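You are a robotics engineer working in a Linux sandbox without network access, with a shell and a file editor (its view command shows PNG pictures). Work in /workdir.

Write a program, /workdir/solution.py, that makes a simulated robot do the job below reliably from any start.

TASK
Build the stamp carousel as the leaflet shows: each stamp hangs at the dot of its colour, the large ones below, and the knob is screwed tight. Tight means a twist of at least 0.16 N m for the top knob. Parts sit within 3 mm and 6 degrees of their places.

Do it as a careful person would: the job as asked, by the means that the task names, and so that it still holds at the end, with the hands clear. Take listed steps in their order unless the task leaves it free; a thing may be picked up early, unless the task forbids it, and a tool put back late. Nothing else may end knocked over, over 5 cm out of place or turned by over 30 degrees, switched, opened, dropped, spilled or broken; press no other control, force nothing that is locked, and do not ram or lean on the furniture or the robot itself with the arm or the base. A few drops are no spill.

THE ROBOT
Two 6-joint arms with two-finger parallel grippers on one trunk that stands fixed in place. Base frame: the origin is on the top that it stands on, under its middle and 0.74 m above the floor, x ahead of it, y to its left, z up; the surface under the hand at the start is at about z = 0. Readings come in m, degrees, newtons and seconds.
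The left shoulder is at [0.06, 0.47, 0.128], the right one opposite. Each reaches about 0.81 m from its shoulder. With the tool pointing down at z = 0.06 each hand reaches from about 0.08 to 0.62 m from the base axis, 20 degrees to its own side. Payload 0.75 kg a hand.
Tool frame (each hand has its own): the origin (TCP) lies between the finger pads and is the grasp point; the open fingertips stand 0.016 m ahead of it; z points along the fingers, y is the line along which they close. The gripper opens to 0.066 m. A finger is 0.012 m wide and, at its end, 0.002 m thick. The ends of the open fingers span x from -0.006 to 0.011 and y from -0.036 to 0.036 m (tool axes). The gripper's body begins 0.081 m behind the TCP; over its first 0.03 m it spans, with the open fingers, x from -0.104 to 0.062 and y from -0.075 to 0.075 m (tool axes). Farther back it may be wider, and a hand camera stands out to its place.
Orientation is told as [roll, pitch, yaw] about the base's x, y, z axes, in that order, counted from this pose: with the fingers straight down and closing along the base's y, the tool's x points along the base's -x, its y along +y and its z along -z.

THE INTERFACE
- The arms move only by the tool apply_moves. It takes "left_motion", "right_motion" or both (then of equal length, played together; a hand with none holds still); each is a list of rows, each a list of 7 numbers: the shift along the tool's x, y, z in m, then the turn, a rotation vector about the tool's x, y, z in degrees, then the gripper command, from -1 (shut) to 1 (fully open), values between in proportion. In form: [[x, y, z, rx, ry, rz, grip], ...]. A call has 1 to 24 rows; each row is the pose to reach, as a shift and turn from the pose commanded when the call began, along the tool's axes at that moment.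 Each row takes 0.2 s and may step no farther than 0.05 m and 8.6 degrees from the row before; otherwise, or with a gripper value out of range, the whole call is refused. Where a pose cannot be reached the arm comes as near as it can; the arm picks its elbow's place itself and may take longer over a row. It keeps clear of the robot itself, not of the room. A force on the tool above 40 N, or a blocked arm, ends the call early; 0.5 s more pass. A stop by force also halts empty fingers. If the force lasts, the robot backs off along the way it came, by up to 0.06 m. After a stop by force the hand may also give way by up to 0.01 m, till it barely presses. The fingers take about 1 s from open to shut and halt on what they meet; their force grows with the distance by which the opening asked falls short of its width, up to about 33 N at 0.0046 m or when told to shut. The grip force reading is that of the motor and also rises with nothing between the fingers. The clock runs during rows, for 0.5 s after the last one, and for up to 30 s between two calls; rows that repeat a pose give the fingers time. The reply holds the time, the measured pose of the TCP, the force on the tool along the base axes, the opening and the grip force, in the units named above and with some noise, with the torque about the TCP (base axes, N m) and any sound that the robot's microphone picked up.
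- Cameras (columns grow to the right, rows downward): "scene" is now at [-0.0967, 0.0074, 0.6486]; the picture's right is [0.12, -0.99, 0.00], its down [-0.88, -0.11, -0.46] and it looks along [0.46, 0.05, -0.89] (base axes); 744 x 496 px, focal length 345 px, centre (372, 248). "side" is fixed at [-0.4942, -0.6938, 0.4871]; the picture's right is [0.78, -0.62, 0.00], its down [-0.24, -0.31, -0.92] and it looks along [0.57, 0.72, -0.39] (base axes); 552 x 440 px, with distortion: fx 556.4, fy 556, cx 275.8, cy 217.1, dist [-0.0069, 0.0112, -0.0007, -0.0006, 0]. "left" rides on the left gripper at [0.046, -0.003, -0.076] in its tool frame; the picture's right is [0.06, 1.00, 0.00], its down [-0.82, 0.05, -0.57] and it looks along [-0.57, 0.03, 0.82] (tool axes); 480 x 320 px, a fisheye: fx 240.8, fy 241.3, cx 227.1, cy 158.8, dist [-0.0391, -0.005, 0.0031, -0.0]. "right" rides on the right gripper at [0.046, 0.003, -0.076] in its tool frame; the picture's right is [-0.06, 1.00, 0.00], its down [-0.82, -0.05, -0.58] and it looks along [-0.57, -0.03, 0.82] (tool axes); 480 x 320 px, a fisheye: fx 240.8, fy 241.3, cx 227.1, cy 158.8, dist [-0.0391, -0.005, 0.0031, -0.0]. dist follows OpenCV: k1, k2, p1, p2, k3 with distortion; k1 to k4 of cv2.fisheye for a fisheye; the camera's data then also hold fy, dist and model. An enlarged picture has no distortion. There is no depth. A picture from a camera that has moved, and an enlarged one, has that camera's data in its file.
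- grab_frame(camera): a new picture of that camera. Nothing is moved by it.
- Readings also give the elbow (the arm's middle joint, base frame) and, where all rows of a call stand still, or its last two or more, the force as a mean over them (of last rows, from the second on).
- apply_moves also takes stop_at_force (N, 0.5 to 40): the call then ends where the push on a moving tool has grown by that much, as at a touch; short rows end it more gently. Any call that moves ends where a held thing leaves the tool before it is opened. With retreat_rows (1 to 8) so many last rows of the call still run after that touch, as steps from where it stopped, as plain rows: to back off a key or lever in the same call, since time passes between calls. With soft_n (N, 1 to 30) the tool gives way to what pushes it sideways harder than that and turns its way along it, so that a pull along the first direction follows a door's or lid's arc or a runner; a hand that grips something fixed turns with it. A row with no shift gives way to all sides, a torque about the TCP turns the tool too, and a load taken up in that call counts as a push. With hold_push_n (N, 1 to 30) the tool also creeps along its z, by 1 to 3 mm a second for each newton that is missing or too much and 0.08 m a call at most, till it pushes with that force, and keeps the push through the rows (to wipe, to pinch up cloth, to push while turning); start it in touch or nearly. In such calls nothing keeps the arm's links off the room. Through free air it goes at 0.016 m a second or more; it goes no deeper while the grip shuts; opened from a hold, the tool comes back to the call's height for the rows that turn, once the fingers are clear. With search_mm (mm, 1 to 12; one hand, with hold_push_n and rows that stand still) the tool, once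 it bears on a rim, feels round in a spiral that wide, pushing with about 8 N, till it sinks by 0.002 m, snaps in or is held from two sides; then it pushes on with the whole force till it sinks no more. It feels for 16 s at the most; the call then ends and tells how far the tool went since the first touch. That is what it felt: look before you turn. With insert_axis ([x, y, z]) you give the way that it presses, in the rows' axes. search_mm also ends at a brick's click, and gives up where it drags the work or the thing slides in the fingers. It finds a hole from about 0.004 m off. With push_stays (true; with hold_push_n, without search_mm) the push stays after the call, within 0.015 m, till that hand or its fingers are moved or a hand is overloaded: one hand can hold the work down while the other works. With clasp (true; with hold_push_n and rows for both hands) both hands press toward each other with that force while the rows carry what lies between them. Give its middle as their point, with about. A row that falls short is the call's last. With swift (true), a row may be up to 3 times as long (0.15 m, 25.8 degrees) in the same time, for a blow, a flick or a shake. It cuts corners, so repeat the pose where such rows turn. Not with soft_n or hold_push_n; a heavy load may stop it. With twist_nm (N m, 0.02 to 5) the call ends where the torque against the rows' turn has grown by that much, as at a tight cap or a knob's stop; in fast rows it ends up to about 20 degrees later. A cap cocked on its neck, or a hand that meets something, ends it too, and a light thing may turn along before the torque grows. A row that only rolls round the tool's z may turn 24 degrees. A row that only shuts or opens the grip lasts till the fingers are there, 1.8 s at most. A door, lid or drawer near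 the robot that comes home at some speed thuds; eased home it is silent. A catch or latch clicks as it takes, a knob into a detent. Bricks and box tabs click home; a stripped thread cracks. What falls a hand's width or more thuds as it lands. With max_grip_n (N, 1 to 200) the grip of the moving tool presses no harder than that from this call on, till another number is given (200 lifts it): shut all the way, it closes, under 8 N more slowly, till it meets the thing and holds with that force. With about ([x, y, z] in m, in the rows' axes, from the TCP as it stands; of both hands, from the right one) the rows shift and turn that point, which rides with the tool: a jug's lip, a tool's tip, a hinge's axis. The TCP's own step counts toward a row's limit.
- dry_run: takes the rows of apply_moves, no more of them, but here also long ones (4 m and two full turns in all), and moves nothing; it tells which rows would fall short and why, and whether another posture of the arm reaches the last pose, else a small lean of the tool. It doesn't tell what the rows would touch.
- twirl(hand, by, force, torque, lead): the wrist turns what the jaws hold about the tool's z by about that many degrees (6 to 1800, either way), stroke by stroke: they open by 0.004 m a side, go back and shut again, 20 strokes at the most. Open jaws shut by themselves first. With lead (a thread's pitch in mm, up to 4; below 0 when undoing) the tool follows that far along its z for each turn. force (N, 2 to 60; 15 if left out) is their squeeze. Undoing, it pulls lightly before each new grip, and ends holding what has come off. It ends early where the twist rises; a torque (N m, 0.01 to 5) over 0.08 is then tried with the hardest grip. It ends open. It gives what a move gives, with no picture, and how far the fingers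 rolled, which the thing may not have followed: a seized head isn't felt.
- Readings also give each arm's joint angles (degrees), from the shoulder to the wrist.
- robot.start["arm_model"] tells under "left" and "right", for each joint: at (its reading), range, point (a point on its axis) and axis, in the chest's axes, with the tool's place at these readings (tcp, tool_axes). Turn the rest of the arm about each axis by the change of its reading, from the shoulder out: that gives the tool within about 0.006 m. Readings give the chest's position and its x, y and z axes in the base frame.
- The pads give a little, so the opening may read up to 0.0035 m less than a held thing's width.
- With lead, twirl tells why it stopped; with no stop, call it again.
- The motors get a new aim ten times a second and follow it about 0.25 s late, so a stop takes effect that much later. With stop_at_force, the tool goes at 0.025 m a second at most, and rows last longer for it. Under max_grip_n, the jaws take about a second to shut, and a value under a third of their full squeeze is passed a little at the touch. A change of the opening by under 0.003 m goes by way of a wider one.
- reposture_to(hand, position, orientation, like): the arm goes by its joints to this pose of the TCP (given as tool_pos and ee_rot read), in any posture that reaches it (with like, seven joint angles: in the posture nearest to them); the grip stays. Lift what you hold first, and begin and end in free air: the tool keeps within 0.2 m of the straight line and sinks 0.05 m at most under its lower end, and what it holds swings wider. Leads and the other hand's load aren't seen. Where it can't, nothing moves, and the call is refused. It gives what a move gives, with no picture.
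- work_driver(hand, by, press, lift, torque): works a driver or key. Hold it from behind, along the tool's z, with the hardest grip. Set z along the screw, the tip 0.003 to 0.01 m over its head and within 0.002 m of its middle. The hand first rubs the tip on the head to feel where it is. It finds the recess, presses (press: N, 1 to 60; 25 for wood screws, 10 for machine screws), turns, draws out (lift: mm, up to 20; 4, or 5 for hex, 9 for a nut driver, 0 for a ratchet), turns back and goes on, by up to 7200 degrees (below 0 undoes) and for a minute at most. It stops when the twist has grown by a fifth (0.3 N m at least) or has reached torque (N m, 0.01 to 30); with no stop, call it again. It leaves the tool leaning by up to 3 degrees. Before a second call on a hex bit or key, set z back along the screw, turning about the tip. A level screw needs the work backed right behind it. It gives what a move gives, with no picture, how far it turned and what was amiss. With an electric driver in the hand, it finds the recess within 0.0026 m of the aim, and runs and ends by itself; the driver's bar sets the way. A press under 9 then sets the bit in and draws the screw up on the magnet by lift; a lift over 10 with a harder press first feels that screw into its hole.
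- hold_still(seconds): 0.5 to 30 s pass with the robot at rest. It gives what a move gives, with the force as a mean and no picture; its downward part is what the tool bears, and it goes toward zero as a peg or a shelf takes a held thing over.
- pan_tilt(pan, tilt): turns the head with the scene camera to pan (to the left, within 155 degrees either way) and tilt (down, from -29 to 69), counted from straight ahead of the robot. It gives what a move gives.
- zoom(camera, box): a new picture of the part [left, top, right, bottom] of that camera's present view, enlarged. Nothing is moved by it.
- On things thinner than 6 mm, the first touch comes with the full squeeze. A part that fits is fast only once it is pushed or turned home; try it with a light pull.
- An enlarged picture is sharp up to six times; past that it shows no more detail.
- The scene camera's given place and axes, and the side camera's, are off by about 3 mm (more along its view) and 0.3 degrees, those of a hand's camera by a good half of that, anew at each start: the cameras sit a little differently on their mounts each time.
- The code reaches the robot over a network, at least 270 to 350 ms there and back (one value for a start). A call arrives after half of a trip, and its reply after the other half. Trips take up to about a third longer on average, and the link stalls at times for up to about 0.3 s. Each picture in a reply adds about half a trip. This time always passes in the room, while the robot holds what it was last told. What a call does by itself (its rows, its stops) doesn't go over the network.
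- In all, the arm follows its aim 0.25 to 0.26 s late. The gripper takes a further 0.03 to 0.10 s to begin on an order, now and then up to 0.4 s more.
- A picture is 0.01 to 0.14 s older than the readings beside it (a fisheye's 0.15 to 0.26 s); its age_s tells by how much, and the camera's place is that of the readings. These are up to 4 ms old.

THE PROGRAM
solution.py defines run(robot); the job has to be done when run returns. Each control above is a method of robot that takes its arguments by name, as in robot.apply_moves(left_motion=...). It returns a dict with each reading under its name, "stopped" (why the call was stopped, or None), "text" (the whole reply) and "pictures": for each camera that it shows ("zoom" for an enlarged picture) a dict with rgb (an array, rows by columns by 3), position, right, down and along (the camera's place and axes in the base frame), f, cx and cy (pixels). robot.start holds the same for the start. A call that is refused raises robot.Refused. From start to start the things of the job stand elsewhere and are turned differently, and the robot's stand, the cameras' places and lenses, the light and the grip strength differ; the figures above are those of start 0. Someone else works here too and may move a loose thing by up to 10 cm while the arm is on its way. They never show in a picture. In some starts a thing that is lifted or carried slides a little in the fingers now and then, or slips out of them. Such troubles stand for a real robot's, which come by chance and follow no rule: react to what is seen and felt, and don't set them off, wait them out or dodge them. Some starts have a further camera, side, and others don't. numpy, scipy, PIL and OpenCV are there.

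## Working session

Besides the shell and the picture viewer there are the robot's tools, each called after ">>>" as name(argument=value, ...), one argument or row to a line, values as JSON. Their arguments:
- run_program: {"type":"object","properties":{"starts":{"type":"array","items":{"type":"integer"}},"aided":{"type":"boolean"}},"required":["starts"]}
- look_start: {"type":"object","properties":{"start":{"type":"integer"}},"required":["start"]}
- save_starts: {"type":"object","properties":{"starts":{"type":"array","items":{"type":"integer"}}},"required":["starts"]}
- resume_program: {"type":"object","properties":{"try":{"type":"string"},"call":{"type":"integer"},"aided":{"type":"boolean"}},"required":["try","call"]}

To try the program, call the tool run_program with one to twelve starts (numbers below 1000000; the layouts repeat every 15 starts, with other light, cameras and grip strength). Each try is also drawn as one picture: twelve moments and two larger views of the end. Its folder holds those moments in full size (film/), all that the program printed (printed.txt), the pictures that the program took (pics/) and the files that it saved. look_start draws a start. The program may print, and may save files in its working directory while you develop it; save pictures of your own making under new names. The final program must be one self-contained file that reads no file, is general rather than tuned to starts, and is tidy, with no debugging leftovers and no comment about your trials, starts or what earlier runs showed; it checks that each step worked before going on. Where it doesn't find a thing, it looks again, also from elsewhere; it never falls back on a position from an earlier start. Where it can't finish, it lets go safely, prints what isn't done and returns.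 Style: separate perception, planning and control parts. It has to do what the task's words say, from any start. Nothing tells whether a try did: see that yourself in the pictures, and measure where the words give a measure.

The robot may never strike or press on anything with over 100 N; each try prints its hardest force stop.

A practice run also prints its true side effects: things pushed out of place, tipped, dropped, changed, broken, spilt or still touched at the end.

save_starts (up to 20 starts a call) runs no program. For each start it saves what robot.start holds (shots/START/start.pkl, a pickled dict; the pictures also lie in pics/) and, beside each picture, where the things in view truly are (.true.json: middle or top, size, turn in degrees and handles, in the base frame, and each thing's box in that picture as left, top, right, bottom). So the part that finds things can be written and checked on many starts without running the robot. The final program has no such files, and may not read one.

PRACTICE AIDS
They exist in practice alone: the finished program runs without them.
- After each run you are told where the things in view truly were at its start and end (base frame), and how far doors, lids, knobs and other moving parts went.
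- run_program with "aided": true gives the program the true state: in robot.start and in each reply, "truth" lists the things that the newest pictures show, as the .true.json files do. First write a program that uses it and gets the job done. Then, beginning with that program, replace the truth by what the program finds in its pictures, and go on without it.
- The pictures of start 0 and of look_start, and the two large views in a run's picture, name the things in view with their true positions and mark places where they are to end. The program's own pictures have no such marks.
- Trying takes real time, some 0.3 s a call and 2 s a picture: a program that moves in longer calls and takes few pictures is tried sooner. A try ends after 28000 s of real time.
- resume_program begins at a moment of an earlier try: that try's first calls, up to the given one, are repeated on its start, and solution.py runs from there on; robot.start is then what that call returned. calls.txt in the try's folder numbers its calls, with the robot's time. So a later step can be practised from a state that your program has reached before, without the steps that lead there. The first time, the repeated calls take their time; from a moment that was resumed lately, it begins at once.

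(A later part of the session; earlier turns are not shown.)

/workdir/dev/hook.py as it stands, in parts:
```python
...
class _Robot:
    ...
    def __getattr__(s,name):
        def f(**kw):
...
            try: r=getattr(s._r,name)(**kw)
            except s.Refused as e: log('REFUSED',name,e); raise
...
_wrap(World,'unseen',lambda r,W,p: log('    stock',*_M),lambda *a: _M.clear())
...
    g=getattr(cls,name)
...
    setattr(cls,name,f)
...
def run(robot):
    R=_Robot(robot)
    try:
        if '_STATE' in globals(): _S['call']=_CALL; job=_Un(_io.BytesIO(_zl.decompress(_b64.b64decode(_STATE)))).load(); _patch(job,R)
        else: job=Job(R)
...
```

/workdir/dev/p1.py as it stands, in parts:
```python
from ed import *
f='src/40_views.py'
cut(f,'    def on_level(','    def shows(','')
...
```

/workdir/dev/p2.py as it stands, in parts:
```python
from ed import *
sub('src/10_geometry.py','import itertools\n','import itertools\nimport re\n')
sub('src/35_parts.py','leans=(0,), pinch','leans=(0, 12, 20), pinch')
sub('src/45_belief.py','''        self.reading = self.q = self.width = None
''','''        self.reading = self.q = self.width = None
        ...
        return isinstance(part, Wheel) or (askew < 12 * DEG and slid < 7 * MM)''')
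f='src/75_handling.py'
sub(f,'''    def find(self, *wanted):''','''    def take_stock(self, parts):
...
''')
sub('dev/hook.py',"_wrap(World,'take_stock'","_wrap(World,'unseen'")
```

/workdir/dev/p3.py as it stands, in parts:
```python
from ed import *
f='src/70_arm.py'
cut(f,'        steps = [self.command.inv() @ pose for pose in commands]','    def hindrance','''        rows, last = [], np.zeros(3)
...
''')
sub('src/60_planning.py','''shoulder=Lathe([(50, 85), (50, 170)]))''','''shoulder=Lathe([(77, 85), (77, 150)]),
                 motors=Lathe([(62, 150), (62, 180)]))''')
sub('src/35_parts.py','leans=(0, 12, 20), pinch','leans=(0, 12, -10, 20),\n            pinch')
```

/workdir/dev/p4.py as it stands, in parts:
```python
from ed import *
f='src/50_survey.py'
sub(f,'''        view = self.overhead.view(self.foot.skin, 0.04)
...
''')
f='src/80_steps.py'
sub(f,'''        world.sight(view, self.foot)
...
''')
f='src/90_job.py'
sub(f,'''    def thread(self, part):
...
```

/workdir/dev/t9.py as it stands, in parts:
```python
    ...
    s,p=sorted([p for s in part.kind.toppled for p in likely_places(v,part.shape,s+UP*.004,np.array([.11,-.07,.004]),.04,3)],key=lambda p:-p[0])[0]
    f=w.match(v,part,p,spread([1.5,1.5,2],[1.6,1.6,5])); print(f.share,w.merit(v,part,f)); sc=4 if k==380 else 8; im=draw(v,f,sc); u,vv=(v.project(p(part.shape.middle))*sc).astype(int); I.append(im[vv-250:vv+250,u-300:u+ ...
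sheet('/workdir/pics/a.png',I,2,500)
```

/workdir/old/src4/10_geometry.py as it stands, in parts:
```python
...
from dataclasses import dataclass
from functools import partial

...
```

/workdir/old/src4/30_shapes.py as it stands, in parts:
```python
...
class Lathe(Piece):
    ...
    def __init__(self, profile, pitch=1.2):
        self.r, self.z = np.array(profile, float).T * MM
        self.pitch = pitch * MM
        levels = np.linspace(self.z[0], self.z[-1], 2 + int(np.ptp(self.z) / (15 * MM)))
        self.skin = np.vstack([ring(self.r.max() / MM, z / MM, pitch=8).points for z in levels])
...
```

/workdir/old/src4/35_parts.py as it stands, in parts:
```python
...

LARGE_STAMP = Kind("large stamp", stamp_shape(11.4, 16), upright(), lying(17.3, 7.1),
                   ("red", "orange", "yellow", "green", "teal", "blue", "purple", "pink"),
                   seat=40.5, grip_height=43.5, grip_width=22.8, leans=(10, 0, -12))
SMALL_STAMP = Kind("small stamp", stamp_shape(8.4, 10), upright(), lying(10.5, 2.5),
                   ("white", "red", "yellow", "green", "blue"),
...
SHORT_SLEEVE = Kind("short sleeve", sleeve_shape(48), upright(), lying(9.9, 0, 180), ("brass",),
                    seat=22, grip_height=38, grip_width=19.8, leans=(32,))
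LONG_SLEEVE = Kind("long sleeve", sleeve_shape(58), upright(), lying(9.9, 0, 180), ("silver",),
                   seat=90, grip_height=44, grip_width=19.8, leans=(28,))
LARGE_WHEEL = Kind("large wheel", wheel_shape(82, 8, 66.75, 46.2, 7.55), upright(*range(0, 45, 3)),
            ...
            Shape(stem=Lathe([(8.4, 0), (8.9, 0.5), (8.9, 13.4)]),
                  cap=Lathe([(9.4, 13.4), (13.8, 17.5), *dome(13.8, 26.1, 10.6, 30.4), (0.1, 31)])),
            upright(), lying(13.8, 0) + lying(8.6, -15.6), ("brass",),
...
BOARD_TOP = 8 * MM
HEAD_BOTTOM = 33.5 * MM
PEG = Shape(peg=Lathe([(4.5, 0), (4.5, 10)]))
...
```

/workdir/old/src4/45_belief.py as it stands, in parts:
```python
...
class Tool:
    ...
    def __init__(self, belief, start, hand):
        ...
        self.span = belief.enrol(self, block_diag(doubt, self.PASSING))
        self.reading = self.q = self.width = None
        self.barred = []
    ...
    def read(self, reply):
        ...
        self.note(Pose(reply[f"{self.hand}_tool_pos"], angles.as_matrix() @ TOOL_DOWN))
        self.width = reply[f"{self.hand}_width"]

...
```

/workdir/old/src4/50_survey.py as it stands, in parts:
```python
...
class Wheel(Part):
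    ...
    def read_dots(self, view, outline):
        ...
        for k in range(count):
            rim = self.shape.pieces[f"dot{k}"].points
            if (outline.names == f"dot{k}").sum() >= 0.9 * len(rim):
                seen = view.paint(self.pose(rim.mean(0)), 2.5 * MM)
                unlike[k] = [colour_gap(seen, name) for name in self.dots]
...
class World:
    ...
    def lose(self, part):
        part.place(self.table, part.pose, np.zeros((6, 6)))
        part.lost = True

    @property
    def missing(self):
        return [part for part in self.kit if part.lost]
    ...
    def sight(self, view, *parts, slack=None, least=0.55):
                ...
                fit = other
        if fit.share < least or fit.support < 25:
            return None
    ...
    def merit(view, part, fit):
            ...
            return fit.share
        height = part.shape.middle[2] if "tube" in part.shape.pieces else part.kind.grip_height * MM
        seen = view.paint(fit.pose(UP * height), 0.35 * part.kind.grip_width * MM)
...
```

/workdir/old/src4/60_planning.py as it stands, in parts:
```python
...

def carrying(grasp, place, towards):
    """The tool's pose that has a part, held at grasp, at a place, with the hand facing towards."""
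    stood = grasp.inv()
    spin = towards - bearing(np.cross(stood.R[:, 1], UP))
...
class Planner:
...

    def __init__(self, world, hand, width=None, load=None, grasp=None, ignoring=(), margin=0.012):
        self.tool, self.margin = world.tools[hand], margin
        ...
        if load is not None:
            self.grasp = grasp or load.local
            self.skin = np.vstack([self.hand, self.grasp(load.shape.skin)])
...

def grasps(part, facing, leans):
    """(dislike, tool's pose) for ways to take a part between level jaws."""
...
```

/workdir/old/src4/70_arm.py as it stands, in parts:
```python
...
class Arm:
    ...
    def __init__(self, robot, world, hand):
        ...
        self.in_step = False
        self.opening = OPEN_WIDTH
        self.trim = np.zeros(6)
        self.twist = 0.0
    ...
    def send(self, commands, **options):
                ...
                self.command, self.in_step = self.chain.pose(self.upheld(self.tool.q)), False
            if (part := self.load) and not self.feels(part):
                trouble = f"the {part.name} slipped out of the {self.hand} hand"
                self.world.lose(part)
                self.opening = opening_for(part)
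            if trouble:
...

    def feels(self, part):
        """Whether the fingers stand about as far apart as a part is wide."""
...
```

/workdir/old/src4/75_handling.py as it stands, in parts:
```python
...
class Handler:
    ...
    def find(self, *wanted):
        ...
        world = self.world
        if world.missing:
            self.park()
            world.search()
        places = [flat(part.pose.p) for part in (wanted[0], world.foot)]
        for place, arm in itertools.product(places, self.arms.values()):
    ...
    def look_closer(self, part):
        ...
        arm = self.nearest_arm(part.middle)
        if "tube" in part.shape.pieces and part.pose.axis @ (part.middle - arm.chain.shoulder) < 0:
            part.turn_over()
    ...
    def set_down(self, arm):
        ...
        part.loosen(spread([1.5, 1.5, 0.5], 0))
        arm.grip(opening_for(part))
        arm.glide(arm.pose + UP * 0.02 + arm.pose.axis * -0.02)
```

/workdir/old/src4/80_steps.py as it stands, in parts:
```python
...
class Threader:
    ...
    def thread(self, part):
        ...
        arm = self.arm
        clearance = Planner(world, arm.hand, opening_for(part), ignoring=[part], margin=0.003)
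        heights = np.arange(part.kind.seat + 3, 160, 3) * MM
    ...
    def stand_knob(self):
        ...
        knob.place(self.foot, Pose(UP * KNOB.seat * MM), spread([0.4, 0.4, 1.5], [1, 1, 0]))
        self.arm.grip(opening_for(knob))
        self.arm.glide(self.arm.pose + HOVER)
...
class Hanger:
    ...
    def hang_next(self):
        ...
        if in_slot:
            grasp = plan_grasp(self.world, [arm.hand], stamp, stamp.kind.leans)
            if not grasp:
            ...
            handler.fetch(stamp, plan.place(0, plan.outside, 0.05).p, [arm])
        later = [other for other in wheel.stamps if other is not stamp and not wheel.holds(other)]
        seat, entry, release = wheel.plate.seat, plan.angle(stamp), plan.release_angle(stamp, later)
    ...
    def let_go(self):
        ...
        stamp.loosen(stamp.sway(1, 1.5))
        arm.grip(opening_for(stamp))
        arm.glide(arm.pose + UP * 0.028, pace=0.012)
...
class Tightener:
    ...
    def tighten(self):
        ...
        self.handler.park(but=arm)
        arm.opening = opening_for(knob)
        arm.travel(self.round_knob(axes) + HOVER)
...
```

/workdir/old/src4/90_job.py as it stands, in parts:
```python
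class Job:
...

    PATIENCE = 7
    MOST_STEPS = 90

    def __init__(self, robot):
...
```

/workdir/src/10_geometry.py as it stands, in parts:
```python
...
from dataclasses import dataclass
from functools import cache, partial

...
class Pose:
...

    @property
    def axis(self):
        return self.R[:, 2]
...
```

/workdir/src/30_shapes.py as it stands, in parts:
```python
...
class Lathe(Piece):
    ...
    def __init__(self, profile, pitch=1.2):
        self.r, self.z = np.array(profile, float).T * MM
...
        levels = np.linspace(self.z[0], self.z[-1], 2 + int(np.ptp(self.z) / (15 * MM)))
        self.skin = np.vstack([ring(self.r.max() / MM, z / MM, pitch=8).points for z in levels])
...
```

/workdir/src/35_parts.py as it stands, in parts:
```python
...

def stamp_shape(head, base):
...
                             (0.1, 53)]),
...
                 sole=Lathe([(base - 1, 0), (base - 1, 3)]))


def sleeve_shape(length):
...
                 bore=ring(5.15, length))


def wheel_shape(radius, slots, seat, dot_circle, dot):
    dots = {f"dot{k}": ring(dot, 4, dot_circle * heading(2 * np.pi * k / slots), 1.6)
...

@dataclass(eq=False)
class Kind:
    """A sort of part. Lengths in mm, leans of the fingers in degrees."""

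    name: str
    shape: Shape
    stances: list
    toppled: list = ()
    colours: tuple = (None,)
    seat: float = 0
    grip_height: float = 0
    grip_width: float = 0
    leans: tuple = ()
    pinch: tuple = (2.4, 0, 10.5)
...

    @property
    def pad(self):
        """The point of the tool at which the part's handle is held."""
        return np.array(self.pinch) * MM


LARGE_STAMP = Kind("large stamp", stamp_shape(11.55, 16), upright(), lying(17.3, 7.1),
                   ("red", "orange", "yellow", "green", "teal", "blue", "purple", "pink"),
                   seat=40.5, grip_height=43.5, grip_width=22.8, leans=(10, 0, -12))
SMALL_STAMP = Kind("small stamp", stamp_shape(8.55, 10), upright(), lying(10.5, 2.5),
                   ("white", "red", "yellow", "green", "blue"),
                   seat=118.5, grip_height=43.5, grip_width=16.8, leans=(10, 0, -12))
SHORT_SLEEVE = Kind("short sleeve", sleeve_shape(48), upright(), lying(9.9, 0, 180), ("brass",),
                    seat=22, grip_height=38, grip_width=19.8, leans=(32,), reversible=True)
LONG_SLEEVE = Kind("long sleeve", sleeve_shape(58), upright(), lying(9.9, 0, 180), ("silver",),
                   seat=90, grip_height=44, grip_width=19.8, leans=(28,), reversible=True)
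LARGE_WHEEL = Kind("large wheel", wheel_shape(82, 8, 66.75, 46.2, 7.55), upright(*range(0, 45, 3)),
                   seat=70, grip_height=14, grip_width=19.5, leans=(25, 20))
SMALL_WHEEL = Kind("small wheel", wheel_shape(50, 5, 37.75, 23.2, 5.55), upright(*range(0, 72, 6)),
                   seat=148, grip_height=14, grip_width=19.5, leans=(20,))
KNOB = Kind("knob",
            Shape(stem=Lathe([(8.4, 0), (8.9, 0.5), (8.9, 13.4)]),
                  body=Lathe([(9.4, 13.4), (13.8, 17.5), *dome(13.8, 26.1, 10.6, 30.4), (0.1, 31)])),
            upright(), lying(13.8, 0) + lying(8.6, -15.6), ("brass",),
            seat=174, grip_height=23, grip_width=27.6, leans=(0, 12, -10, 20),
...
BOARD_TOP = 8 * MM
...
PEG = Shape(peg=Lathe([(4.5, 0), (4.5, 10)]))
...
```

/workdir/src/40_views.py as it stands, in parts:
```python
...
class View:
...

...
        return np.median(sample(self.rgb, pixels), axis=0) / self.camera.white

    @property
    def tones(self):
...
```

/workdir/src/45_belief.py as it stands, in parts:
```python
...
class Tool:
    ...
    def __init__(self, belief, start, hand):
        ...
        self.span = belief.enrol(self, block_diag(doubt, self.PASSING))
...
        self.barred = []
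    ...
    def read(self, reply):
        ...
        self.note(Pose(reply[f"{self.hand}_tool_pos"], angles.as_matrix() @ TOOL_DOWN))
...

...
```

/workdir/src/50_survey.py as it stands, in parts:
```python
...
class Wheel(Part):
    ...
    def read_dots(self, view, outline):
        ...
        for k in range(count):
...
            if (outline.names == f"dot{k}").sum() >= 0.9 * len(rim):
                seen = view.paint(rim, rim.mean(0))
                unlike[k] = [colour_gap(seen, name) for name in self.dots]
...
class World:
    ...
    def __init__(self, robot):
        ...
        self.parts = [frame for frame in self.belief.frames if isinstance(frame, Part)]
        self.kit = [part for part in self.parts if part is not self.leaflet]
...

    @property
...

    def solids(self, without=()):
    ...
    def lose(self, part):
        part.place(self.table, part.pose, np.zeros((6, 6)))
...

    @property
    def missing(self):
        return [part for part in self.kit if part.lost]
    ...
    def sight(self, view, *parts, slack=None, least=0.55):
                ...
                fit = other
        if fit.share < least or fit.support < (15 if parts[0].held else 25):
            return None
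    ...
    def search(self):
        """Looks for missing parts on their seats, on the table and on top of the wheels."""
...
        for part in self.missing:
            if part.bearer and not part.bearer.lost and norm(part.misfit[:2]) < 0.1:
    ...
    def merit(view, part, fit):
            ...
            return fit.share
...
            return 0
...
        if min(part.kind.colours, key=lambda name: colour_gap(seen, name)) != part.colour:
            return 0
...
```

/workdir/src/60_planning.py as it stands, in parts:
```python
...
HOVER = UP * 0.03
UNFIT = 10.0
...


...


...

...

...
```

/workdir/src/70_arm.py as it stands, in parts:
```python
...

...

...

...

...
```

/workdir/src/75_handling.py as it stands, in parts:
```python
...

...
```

```bash
cd /workdir/dev; cat > p20.py <<'E'
from ed import *
# shapes and parts
sub('src/30_shapes.py',"""        self.pitch = pitch * MM
        levels""","""        self.pitch, self.middle = pitch * MM, UP * (self.z[0] + self.z[-1]) / 2
        levels""")
cut('src/35_parts.py','def stamp_shape','def wheel_shape','''def stamp_shape(head, base):
    return Shape(body=Lathe([(head - 0.7, 33), (head, 34), *dome(head, 47.6, head - 4.2, 52.1),
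                             (0.1, 53)]),
                 neck=Lathe([(4, 13.8), (4, 33)]),
                 base=Lathe([(base, 3), (base, 10.8), (base - 1.4, 11.9), (4, 13.8)]),
                 sole=Lathe([(base - 1, 0), (base - 1, 3)]))


def sleeve_shape(length):
    return Shape(body=Lathe([(9.4, 0), (9.9, 0.5), (9.9, length - 0.5), (9.4, length)]),
                 bore=ring(5.15, length))


''')
sub('src/35_parts.py','stamp_shape(11.4, 16)','stamp_shape(11.55, 16)')
sub('src/35_parts.py','stamp_shape(8.4, 10)','stamp_shape(8.55, 10)')
sub('src/35_parts.py','HEAD_BOTTOM = 33.5 * MM','HEAD_BOTTOM = 33 * MM')
sub('src/35_parts.py','cap=Lathe','body=Lathe')
sub('src/35_parts.py','''    pinch: tuple = (2.4, 0, 10.5)
''','''    pinch: tuple = (2.4, 0, 10.5)
    reversible: bool = False
''')
sub('src/35_parts.py','leans=(32,))','leans=(32,), reversible=True)')
sub('src/35_parts.py','leans=(28,))','leans=(28,), reversible=True)')
# views
cut('src/40_views.py','    def paint','    @property\n    def tones','''    def paint(self, rim, centre):
        """The median colour somewhat inside the points of a rim, against the camera's white."""
        pixels = self.project(centre + 0.7 * (rim - centre))
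        return np.median(sample(self.rgb, pixels), axis=0) / self.camera.white

''')
sub('src/45_belief.py','''        self.reading = self.q = self.width = None''','''        self.reading = self.q = self.width = self.clock = None''')
sub('src/45_belief.py','''        self.width = reply[f"{self.hand}_width"]''','''        self.width, self.clock = reply[f"{self.hand}_width"], reply["clock"]''')
# survey
f='src/50_survey.py'
sub(f,'''            rim = self.shape.pieces[f"dot{k}"].points''','''            rim = self.pose(self.shape.pieces[f"dot{k}"].points)''')
sub(f,'view.paint(self.pose(rim.mean(0)), 2.5 * MM)','view.paint(rim, rim.mean(0))')
cut(f,'        height = part.shape.middle[2] if','        if min(part.kind.colours','''        rim = fit.outline.points[fit.outline.names == "body"]
        if len(rim) < 12:
            return 0
        seen = view.paint(rim, fit.pose(part.shape.pieces["body"].middle))
''')
sub(f,'fit.support < 25:','fit.support < (15 if parts[0].held else 25):')
sub(f,'''        part.lost = True

    @property
    def missing''','''        part.lost, self.searched = True, False

    @property
    def missing''')
sub(f,'''is not self.leaflet]
''','''is not self.leaflet]
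        self.searched = False

    @property
    def clock(self):
        return max(tool.clock for tool in self.tools.values())
''')
sub(f,'''        """Looks for missing parts on their seats, on the table and on top of the wheels."""
''','''        """Looks for missing parts on their seats, on the table and on top of the wheels."""
        self.searched = True
''')
# planning
f='src/60_planning.py'
cut(f,'UNFIT = 10.0','def carrying','''UNFIT = 10.0
OPEN_WIDTH = 0.066
FINGERTIPS = np.array([3, 0, 12]) * MM


def opening_for(width):
    return min(width + 15 * MM, OPEN_WIDTH)


''')
cut(f,'def grasps','def lookouts','''@dataclass
class Grasp:
    """A way to take a part: the tool's pose, the width between the jaws, and the way off."""

    dislike: float
    pose: Pose
    width: float
    way_off: np.ndarray

    @property
    def poised(self):
        return self.pose + self.way_off


def standing_grasps(part, facing, leans):
    """Ways to take a standing part by its handle."""
    lean_to, kind = turn(swing(UP, part.pose.axis)), part.kind
    for (rank, lean), yaw in itertools.product(enumerate(leans), range(-135, 136, 15)):
        R = lean_to @ leaning(facing + yaw * DEG, lean * DEG)
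        for dislike, pad in ((0, kind.pad), (1.2, kind.pad + [3 * MM, 0, 0])):
            yield Grasp(dislike + 0.15 * rank, Pose(part.handle - R @ pad, R),
                        kind.grip_width * MM, HOVER)


def low_grasps(point, width, towards, leans, dislike=0):
    """Grasps at a point just above the table, with the fingers leaning to a bearing."""
    for (rank, lean), side in itertools.product(enumerate(leans), (1, -1)):
        R = leaning(towards + np.pi * (side < 0), side * lean * DEG)
        yield Grasp(dislike + 0.15 * rank, Pose(point - R @ FINGERTIPS, R), width, -0.035 * R[:, 2])


def righting_grasps(kind, pose):
    """Ways to take a part that lies at a pose such that it can be stood up."""
    return low_grasps(pose(UP * kind.grip_height * MM), kind.grip_width * MM, bearing(-pose.axis),
                      (42, 52, 34, 26))


def shifting_grasps(part):
    """Ways to take a lying part across a thick piece or by its ends, only to lay it elsewhere."""
    towards, leans = bearing(part.pose.axis), (0, 20, -20, 35, -35, 50, -50)
    for name, piece in part.shape.pieces.items():
        if name in ("body", "base"):
            yield from low_grasps(part.pose(piece.middle), 2 * piece.r.max(), towards, leans)
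    yield from low_grasps(part.middle, 2 * part.shape.middle[2], towards + np.pi / 2, leans, 2)


def plan_grasp(world, hands, part, leans=(), goals=None):
    """The best (hand, grasp) to take a part, or None.

    Goals are (dislike, point); the part must then be fit to be stood at one of them.
    """
    tools, options, onward = list(world.tools.values()), [], {}

    @cache
    def planner(hand, width):
        return Planner(world, hand, opening_for(width), ignoring=[part, *tools], margin=0.008)

    for hand in hands:
        facing = bearing(part.handle - world.tools[hand].chain.shoulder)
        grasps = (standing_grasps(part, facing, leans) if part.standing else
                  righting_grasps(part.kind, part.pose) if goals else shifting_grasps(part))
        options += [(g.dislike + planner(hand, g.width).cost(g.pose, g.poised), hand, g)
                    for g in grasps]
    best, least = None, UNFIT
    for cost, hand, grasp in sorted(options, key=lambda option: option[0]):
        hold = grasp.pose.inv() @ part.pose
        alike = (hand, *hold.p.round(3))
        if cost < least and goals and alike not in onward:
            laden = Planner(world, hand, opening_for(grasp.width), part, hold, tools)
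            onward[alike] = laden.best_goal(goals)[0]
        if cost + onward.get(alike, 0) < least:
            best, least = (hand, grasp), cost + onward.get(alike, 0)
    return best


def resting_place(world, part, opening, spots):
    """The pose in which to put down a held part: standing, or else lying fit to be righted."""
    laden = Planner(world, part.parent.hand, opening, part)
    spots = [(dislike + norm(spot - part.pose.p), spot) for dislike, spot in spots]
    cost, towards, spot = laden.best_goal(spots)
    if cost < UNFIT or part.standing:
        return carrying(part.local, Pose(spot), towards) @ part.local
    bare = Planner(world, part.parent.hand, opening_for(part.kind.grip_width * MM), ignoring=[part])
    places = []
    for (dislike, spot), yaw in itertools.product(spots, upright(*range(0, 360, 30))):
        skin = yaw(part.skin)
        place = yaw @ part.pose + (spot - flat(yaw(part.middle)) - UP * skin[:, 2].min())
        pose, again = place @ part.local.inv(), next(righting_grasps(part.kind, place))
        places.append((dislike + laden.cost(pose, pose + HOVER)
                       + bare.cost(again.pose, again.poised), place))
    return min(places, key=lambda choice: choice[0])[1]


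''')
s=open('/workdir/'+f).read()
s=s.replace('def carrying(grasp,','def carrying(hold,').replace('held at grasp,','held at hold,').replace('stood = grasp.inv()','stood = hold.inv()').replace('load=None, grasp=None','load=None, hold=None').replace('self.grasp = grasp or','self.hold = hold or').replace('self.grasp','self.hold')
open('/workdir/'+f,'w').write(s)
sub('src/10_geometry.py','import partial','import cache, partial')
# arm
f='src/70_arm.py'
sub(f,'OPEN_WIDTH = 0.066\n\n','')
sub(f,'        self.opening = OPEN_WIDTH\n','        self.opening = self.girth = OPEN_WIDTH\n')
sub(f,'not self.feels(part):','not self.feels_part():')
sub(f,'self.opening = opening_for(part)','self.open_for(self.girth)')
cut(f,'    def feels(','    def holds_well','''    def open_for(self, girth):
        """Has the fingers open, in the next move, for a part that is so wide."""
        self.girth, self.opening = girth, opening_for(girth)

    def release(self):
        self.grip(opening_for(self.girth))

    def feels_part(self):
        """Whether the fingers stand about as far apart as the part is wide."""
        return abs(self.tool.width + 1 * MM - self.girth) < 4 * MM

''')
# handling
f='src/75_handling.py'
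sub(f,'''        if world.missing:
            self.park()
            world.search()
''','''        if all(part.lost for part in wanted) or (world.missing and not world.searched):
            self.park()
            world.search()
''')
sub(f,'if "tube" in part.shape.pieces and part.pose','if part.kind.reversible and part.pose')
cut(f,'    def fetch',None,'''    def fetch(self, part, goal, arms):
        """Gets a part into one of some arms, held so that it can be stood at a point; that arm.

        A part that lies awkwardly, or beyond these arms, is first put down on a free spot.
        """
        world, kind = self.world, part.kind
        for _ in range(4):
            if part.held:
                arm = self.arms[part.parent.hand]
                if arm in arms and arm.holds_well():
                    return arm
                self.set_down(arm)
            self.find(part)
            if part.fitted:
                raise Setback(f"the {part.name} has dropped into its place")
            if not part.standing:
                self.look_closer(part)
            direct = (part.standing or kind.reversible) and plan_grasp(
                world, [arm.hand for arm in arms], part, kind.leans, [(0, goal)])
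            plan = (direct
                    or plan_grasp(world, self.arms, part, (*kind.leans, 25, 45, -25), self.spots)
                    or plan_grasp(world, self.arms, part))
            if not plan:
                world.lose(part)
                break
            arm = self.arms[plan[0]]
            self.take(arm, part, plan[1])
            if direct:
                return arm
            self.set_down(arm)
        raise Setback(f"there is no way to take the {part.name}")

    def take(self, arm, part, grasp, lift=0.022):
        """Takes a part with a grasp, corrected by a look from close by."""
        hold = grasp.pose.inv() @ part.pose
        self.park(but=arm)
        arm.open_for(grasp.width)
        arm.travel(grasp.poised)
        slack = spread([4, 4, 0.1], [0.1, 0.1, 3 * (isinstance(part, Wheel) or not part.standing)])
        if not self.world.sight(arm.camera.view(part.skin, 0.012), part, slack=slack):
            self.world.lose(part)
            raise Setback(f"the {part.name} is not where it was")
        pose = part.pose @ hold.inv()
        with arm.leaving_by(lambda: [pose + grasp.way_off]):
            arm.glide(pose + UP * 0.5 * MM)
            arm.settle(pose, part.kind.pad, 1.3, 1.3)
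            arm.grip(0, FIRM_GRIP)
            if not arm.feels_part():
                arm.grip(opening_for(max(grasp.width, arm.tool.width - 7 * MM)))
                self.world.lose(part)
                raise Setback(f"the fingers missed the {part.name}")
            part.attach(arm.tool)
            part.local = part.local + [0, -arm.pose.inv()(part.middle)[1], 0]
            part.loosen(part.sway(0.7, 1))
            arm.glide(arm.pose + unit(grasp.way_off) * lift, pace=0.006)

    def set_down(self, arm):
        """Puts the held part down on the best free spot."""
        part = arm.load
        self.park(but=arm)
        place = resting_place(self.world, part, opening_for(arm.girth), self.spots)
        arm.travel(place @ part.local.inv() + HOVER)
        with suppress(Setback):
            self.check_load(arm, arm.camera.view(part.skin, 0.015))
        pose = place @ part.local.inv()
        arm.glide(pose + UP * 5.5 * MM)
        arm.glide(pose + UP * -0.5 * MM, pace=0.003)
        part.attach(self.world.table)
        part.local = place + flat(part.pose.p - place.p)
        part.loosen(spread([1.5, 1.5, 0.5], [0, 0, 2] if part.standing else 2))
        arm.release()
        arm.glide(arm.pose + UP * 0.02 + arm.pose.axis * -0.02)


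''')
# steps
f='src/80_steps.py'
sub(f,'Planner(world, arm.hand, opening_for(part), ignoring=[part], margin=0.003)','Planner(world, arm.hand, opening_for(arm.girth), ignoring=[part], margin=0.003)')
sub(f,'        arm.grip(opening_for(part))','        arm.release()')
sub(f,'self.arm.grip(opening_for(knob))','self.arm.release()')
sub(f,'arm.grip(opening_for(stamp))','arm.release()')
sub(f,'arm.opening = opening_for(knob)','arm.open_for(KNOB.grip_width * MM)')
sub(f,'arm.grip(opening_for(knob))','arm.release()')
cut(f,'    def choose','        if cost < UNFIT:\n            return stamp','''    def due(self, but=None):
        """The stamps to deal with next: those in hand come first, toppled and lost ones last."""
        def rank(s):
            return [s.held, s.fitted, s.loose and s.standing, s.loose, True].index(True)

        undone = [s for s in self.wheel.stamps if s is not but and not self.wheel.holds(s)]
        return [s for s in undone if rank(s) == min(map(rank, undone))]

    def choose(self):
        """The stamp to hang next, to set straight, or to turn the wheel by."""
        if not any(stamp.held or stamp.fitted for stamp in self.due()):
            self.handler.take_stock([stamp for wheel in self.world.wheels
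                                     for stamp in wheel.stamps if stamp.loose])
            self.handler.find(*self.due())
        cost, stamp = self.plan.next_stamp(self.due())
''')
cut(f,'            grasp = plan_grasp','        else:\n            handler.fetch','''            way = plan_grasp(self.world, [arm.hand], stamp, stamp.kind.leans)
            if not way:
                raise Setback(f"the {stamp.name} cannot be taken on the wheel")
            handler.take(arm, stamp, way[1], lift=6 * MM)
''')
cut(f,'        later = [other','        planner = Planner(self.world, arm.hand, load=stamp','''        seat, entry = wheel.plate.seat, plan.angle(stamp)
        release = plan.release_angle(stamp, self.due(but=stamp))
''')
# job
f='src/90_job.py'
sub(f,'''    PATIENCE = 7
    MOST_STEPS = 90
''','''    MOST_IDLE_STEPS = 12
    MOST_IDLE_SECONDS = 700
''')
sub(f,'''    def review(self):''','''    def progress(self):
        """A count that grows as the job gets on."""
        return len(self.inspected) + sum(
            part.bearer.holds(part) if isinstance(part.bearer, Wheel) else part.fitted
            for part in self.world.kit)

    def review(self):''')
sub(f,'''        self.world.search()
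''','''        if not self.world.searched:
            self.world.search()
''')
cut(f,'    def run(self):','\n\ndef run(robot)','''    def attempt(self, after_setback):
        """Tries the next step; whether it went well."""
        try:
            if after_setback:
                self.recover()
            _, step = next(self.steps_left())
            step()
        except (Setback, self.robot.Refused, ValueError) as trouble:
            print(f"Setback: {trouble}")
            return False
        return True

    def run(self):
        """Takes steps till the job is done or has not got on for long."""
        best, since, idle_steps, went_well = 0, self.world.clock, 0, True
        while (any(self.steps_left()) and idle_steps < self.MOST_IDLE_STEPS
               and self.world.clock - since < self.MOST_IDLE_SECONDS):
            went_well = self.attempt(after_setback=not went_well)
            idle_steps += 1
            if self.progress() > best:
                best, since, idle_steps = self.progress(), self.world.clock, 0
        self.finish()
''')
# dev helpers
sub('dev/hook.py',"job=_Un(_io.BytesIO(_zl.decompress(_b64.b64decode(_STATE)))).load()","job=_Un(_io.BytesIO(_zl.decompress(_b64.b64decode(_STATE)))).load(); _patch(job,R)")
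sub('dev/hook.py',"def run(robot):","""def _patch(job,R):
    job.world.__dict__.setdefault('searched',False)
    for a in job.handler.arms.values(): a.tool.clock=R.start['clock']; a.__dict__.setdefault('girth',a.load.kind.grip_width*MM if a.load else .02)
def _traced(cls,name):
    g=getattr(cls,name)
    def f(*a,**k):
        try: return g(*a,**k)
        except ValueError: log(_tb.format_exc()); raise
    setattr(cls,name,f)
for _n in ('thread','hang_next','inspect','start_knob','recover','tighten'): _traced(Job,_n)
_traced(Handler,'survey')
_wrap(Handler,'take',before=lambda s,a,p,g,**k: p.standing or log('    grasp w %.1f lean %.0f'%(g.width*1e3,180-g.pose.tilt/DEG)))
def run(robot):""")
sub('dev/hook.py',"            try: r=getattr(s._r,name)(**kw)","            assert _S['clock']<globals().get('CAP',2200), 'dev cap'\n            try: r=getattr(s._r,name)(**kw)")
E
python3 p20.py && grep -n '"tube"\|"head"\|"cap"\|opening_for(part)\|opening_for(stamp)\|opening_for(knob)' ../src/*.py; cd ..; ./mk; python3 dev/lint.py; cd dev; sed -i 's/; sc=4 if k==380 else 8/; print(f.share,w.merit(v,part,f)); sc=4 if k==380 else 8/; /^for k in sorted/d' t9.py; python3 t9.py; python3 --version
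```

```text
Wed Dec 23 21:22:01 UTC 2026
unused globals set()
attrs not defined ['Refused', 'T', 'all', 'any', 'append', 'apply_moves', 'as_euler', 'as_matrix', 'as_rotvec', 'astype', 'cholesky', 'dry_run', 'from_euler', 'from_matrix', 'fromkeys', 'get', 'grab_frame', 'index', 'items', 'join', 'max', 'mean', 'min', 'norm', 'pan_tilt', 'pop', 'reposture_to', 'reshape', 'round', 'solve', 'sort', 'stop', 'sum', 'svd', 'tolist', 'values', 'zoom']
defs unused []
long [(430, 101), (455, 101), (504, 101), (661, 101), (971, 101), (976, 102), (1086, 103), (1367, 102), (1624, 101), (1842, 101), (2048, 102), (2338, 105)]
0.7333333333333333 0.7149332755158221
0.7105263157894737 0.6581797745288398
Python 3.13.15
```

```bash
cd /workdir; cat > dev/e9.py <<'E'


def experiment(job):
    ok=False
    for _ in range(9):
        ok=job.attempt(not ok)
        if len(job.inspected)==2: break
CAP=1300
E
./mk dev/e9.py; python3 dev/resume.py 017_start18 377
```

```text
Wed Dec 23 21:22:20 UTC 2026
```

>>> resume_program(
  try="017_start18",
  call=377,
  aided=true,
)

```text
start 18: the program ran to its end; ended at 808 s after 146 calls; force stops 0; side effects: none; picture: runs/018_start18/film.png
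truly, at the start (base frame, m): carousel foot middle [0.131, 0.017, 0.09], turned -82.0 degrees; short sleeve middle [0.211, 0.17, 0.032], turned -81.0 degrees; large wheel middle [0.137, 0.286, 0.018], turned -56.0 degrees; large stamp middle [0.137, -0.195, 0.035], turned -84.0 degrees; large stamp middle [0.014, -0.266, 0.035], turned -84.0 degrees; large stamp middle [0.084, -0.317, 0.035], turned -84.0 degrees; large stamp middle [0.196, -0.13, 0.035], turned -84.0 degrees; large stamp middle [0.067, -0.143, 0.035], turned -84.0 degrees; large stamp middle [0.208, -0.246, 0.035], turned -84.0 degrees; large stamp middle [0.008, -0.207, 0.035], turned -84.0 degrees; large stamp middle [0.143, -0.253, 0.035], turned -84.0 degrees; long sleeve middle [0.15, 0.159, 0.037], turned -81.0 degrees; small wheel middle [0.035, 0.176, 0.018], turned -56.0 degrees; small stamp middle [0.019, -0.324, 0.035], turned -84.0 degrees; small stamp middle [0.073, -0.201, 0.035], turned -84.0 degrees; small stamp middle [0.002, -0.149, 0.035], turned -84.0 degrees
truly, at the end (base frame, m): carousel foot middle [0.131, 0.017, 0.09], turned -82.0 degrees; short sleeve middle [0.131, 0.018, 0.046], turned -79.0 degrees; large wheel middle [0.131, 0.018, 0.08], turned 15.0 degrees; large stamp middle [0.148, -0.046, 0.069], turned -80.0 degrees; large stamp middle [0.19, -0.016, 0.069], turned -13.0 degrees; large stamp middle [0.196, 0.035, 0.069], turned 53.0 degrees; large stamp middle [0.164, 0.075, 0.069], turned 115.0 degrees; large stamp middle [0.114, 0.082, 0.069], turned 138.0 degrees; large stamp middle [0.074, 0.051, 0.069], turned -146.0 degrees; large stamp middle [0.067, 0.001, 0.069], turned -150.0 degrees; large stamp middle [0.097, -0.039, 0.069], turned -70.0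 degrees; long sleeve middle [0.132, 0.017, 0.119], turned -89.0 degrees; small wheel middle [0.132, 0.017, 0.158], turned -113.0 degrees; small stamp middle [0.095, 0.034, 0.147], turned 123.0 degrees; small stamp middle [0.107, -0.011, 0.147], turned 133.0 degrees; small stamp middle [0.152, -0.015, 0.147], turned -103.0 degrees
```

```bash
cd /workdir; grep -v -E "  fit |route|settle" runs/018_start18/log.txt | awk '/look_closer/{f=1} f||/==|found|SETB/' | cut -c1-190 | head -70
```

```text
[377 0s] == recover
[383 570s]   found red small stamp fit 39 0.62 [125.1 -89.5  12.9] tilt 92.8 yaw -61.7 err [-0.5  0.8  2.6] true tilt 92
[383 570s] == hang_next small wheel
[403 610s] == hang_next small wheel
[421 638s] == hang_next small wheel
[442 668s] == hang_next small wheel
[462 697s] == hang_next small wheel
[463 697s]   -- look_closer red small stamp
[465 702s]     travel right [ 105. -125.  100.] miss [-0.4 -0.2  1.8] q [ 83.   3. 112.  -1.  65.   1.] F [2.1, 7.5, 0.6] w 31.7
[466 702s]     seen red small stamp right [125.7 -89.5  10.5] tilt 92.9 yaw -61.4 err [0.1 0.7 0.1] true tilt 92
[466 702s]     grasp w 20.0 lean 35
[466 702s]   -- take right red small stamp 
[469 711s]     travel right [ 136. -108.   47.] miss [0.2 0.2 0.9] q [ 64.   4. 131.  52.  35.  84.] F [-1.0, 1.0, 4.4] w 34.6
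[470 711s]     seen red small stamp right [125.2 -88.9  11.2] tilt 92.6 yaw -61.1 err [-0.5  1.3  1. ] true tilt 92
[471 714s]     glide miss [ 0.6 -1.1  0.8] F [-2.0, -5.5, 1.9] w 34.6
[475 718s]     grip (0, 25) 22.3 F [-0.8, -1.8, 0.4] w 18.6
[476 720s]     glide miss [-1.4  1.8 -1. ] F [1.8, 5.5, -4.6] w 18.6 load [129.6 -98.4  28.2] tilt 92.8 yaw -64.8 err [-1.2  0.8  0.9] true tilt 92
[476 720s]   -- set_down right
[479 733s]     travel right [ -22. -151.   57.] miss [-1.7  0.2  0.4] q [122.  15. 111. -30.  75. -44.] F [0.1, 1.7, 1.8] w 18.6 load [ -23.5 -151.1   49.5] tilt 92.9 yaw -174.0 err [-2.1  1
[480 733s]     held red small stamp right [29.3  1.1 20.8] [49.1  1.7] err [-1.3  2.6 -0.4] true tilt 86
[481 735s]     glide miss [-1.8  1.1  0.7] F [-5.6, 5.7, -1.2] w 18.6 load [ -23.6 -150.1   25.3] tilt 92.6 yaw 173.4 err [-2.1  1.3 -1.9] true tilt 92
[482 737s]     glide miss [-0.7  0.4  0.7] F [-0.8, 1.8, 3.0] w 18.6 load [ -22.5 -150.8   19.3] tilt 92.7 yaw 177.3 err [-2.   0.7 -1. ] true tilt 93
[483 738s]     grip (np.float64(0.035),) 0.0 F [-0.4, 0.4, 3.1] w 34.6
[484 740s]     glide miss [ 0.3  0.5 -0.7] F [0.8, 0.5, -3.5] w 34.6
[484 740s]   -- look_closer red small stamp
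[486 744s]     travel right [  14. -210.  100.] miss [-2.   1.8  0.1] q [101. -12. 128.  -1.  63.   0.] F [-1.3, 6.9, 0.8] w 34.6
[487 744s]     seen red small stamp right [ -21.2 -151.4   18.3] tilt 93.5 yaw 175.7 err [-1.7  2.4 -0.3] true tilt 92
[487 744s]     grasp w 16.8 lean 42
[487 744s]   -- take right red small stamp 
[489 753s]     travel right [  51. -152.   53.] miss [-1.  -0.7  0.9] q [  69.   12.  121.   41.   69. -133.] F [-0.2, 1.3, 3.3] w 31.4
[490 753s]     seen red small stamp right [ -21.4 -150.9   18.2] tilt 93.2 yaw 174.7 err [-1.9  2.7 -0.2] true tilt 92
[491 756s]     glide miss [ 0.2 -0.1  0.3] F [0.5, 0.9, 3.1] w 31.4
[492 757s]     grip (0, 25) 20.1 F [1.4, 3.4, 1.9] w 15.7
[493 759s]     glide miss [-2.1  0.2 -0.5] F [-0.9, 0.2, -5.7] w 15.7 load [  -8.8 -151.2   34.5] tilt 93.6 yaw 175.9 err [-1.4  1.4 -1.2] true tilt 93
[493 759s]   -- set_down right
[495 765s]     travel right [  -6. -148.   86.] miss [-0.4  1.2 -0.4] q [120.  25.  98. -32.  99. -33.] F [-0.8, 0.1, 2.8] w 15.7 load [   4.3 -151.1   37.6] tilt 0.7 yaw -19.8 err [-1.7  1.
[496 765s]     held red small stamp right [0.5 0.2 0.9] [43.  -0.1] err [-0.6  2.2  0.8] true tilt 3
[497 767s]     glide miss [-1.6  0.6  0.1] F [-1.2, 1.5, 2.4] w 15.7 load [   3.  -151.5   13.6] tilt 0.6 yaw -19.5 err [-2.   0.7  0.1] true tilt 1
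[498 768s]     glide miss [-1.6  0.6  0.8] F [-1.8, 1.7, 4.3] w 15.7 load [   2.9 -151.5    8.3] tilt 0.6 yaw -19.6 err [-2.   0.7 -0.2] true tilt 1
[499 770s]     grip (0.0318,) 0.0 F [0.0, -0.8, -0.6] w 31.7
[500 772s]     glide miss [-0.2  0.3 -0.2] F [1.8, 0.3, -4.7] w 31.7
[500 772s]   -- take right red small stamp 
[502 776s]     travel right [   3. -151.   92.] miss [-0.1  0.   0.3] q [101.  -6. 125.  -1.  51.   0.] F [-0.4, -0.3, 2.5] w 31.7
[503 776s]     seen red small stamp right [   4.2 -151.1    7.7] tilt 0.1 yaw -19.6 err [-0.7  0.9 -0.8] true tilt 0
[504 778s]     glide miss [-1.6  0.6 -0.2] F [-1.1, 1.1, 3.4] w 31.7
[507 782s]     grip (0, 25) 20.3 F [-1.2, 4.1, -0.5] w 15.7
[508 784s]     glide miss [ 0.1  0.6 -0.5] F [0.2, 1.2, -4.3] w 15.7 load [   4.  -150.8   29.2] tilt 0.1 yaw -19.6 err [-2.   1.3 -0.3] true tilt 0
[510 787s]     travel right [ 83. -28. 183.] miss [0.1 0.2 0.8] q [88. 10. 86. -1. 74.  3.] F [-0.1, -8.1, -2.8] w 15.7 load [ 82.6 -29.3 129.5] tilt 0.5 yaw -35.6 err [-1.4  0.9 -1. ] true 
[511 787s]     held red small stamp right [ 0.3  0.1 -0.1] [-9.5 -0. ] err [-0.4  0.5 -0.9] true tilt 0
[511 787s]     seen small wheel right [131.3  18.2 148.2] tilt 0.3 yaw 8.4 err [-0.6  1.3  0.2] true tilt 0
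[512 789s]     glide miss [ 0.   0.8 -0.1] F [-1.9, -8.6, -3.1] w 15.7 load [ 90.4 -21.1 128.4] tilt 0.4 yaw -35.5 err [-1.5  1.1 -0.1] true tilt 0
[513 792s]     glide miss [-0.4  0.5  0.3] F [-0.5, 0.0, 1.3] w 15.7 load [105.6 -10.5 125.7] tilt 0.3 yaw -35.5 err [-1.4  0.6 -0.8] true tilt 0
[514 792s]     held red small stamp right [ 0.4  0.2 -0.3] [-9.4 -0.1] err [-0.1  0.1 -0.4] true tilt 0
[514 792s]     seen small wheel right [131.3  18.1 148.2] tilt 0.4 yaw 12.7 err [-0.6  1.2  0.2] true tilt 0
[515 794s]     glide miss [-0.4  1.   0.1] F [0.2, 1.2, 3.8] w 15.7 load [105.5 -10.  119.5] tilt 0.6 yaw -35.4 err [-1.4  1.2  0. ] true tilt 1
[516 796s]     grip (0.0318,) 0.1 F [0.0, 1.0, 0.8] w 31.7
[517 797s]     glide miss [-0.2  1.  -0. ] F [-0.3, 0.1, -3.5] w 31.7
[518 797s]     seen small wheel right [131.3  18.1 148.2] tilt 0.3 yaw 12.8 err [-0.6  1.1  0.2] true tilt 0
[518 797s]     hung red small stamp right rad/tan/z [-0.7 -0.1  0.1] tilt 0.4 err [-0.2  1.2 -1. ] true tilt 0
[518 797s] == inspect small wheel
[520 803s]     travel right [ 287. -364.  180.] miss [ 0.3 -0.4  0.4] q [ 25. -20. 119.  -1.  80.   0.] F [5.4, 4.2, 2.3] w 31.7
[521 803s]     seen foot scene [131.   18.3   0.2] tilt 0.1 yaw 0.0 err [0.1 1.3 0.7] true tilt 0
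[521 803s]     seen small wheel scene [131.3  18.4 148.2] tilt 0.2 yaw 12.8 err [-0.5  1.5  0.2] true tilt 0
[521 803s]     seen large wheel scene [130.8  18.6  70.3] tilt 0.1 yaw 104.5 err [-0.2  0.7  0.3] true tilt 0
[522 803s]     stock kn:137 0.98/103
[523 803s]     stock whsm:138 0.92/100 resm:139 0.95/93 yesm:140 0.99/67 grsm:141 0.99/67 blsm:142 0.99/68
[523 803s] == end
[523 803s] cpu 37.503880524
```

```bash
cd /workdir; sed -i 's/^PROB,PROB2=.*/PROB,PROB2=0.1,0.3/' dev/e8.py; ./mk dev/e8.py; df -h . | tail -1
```

```text
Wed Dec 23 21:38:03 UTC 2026
/dev/vda        252G  4.6G   77G   6% /
```

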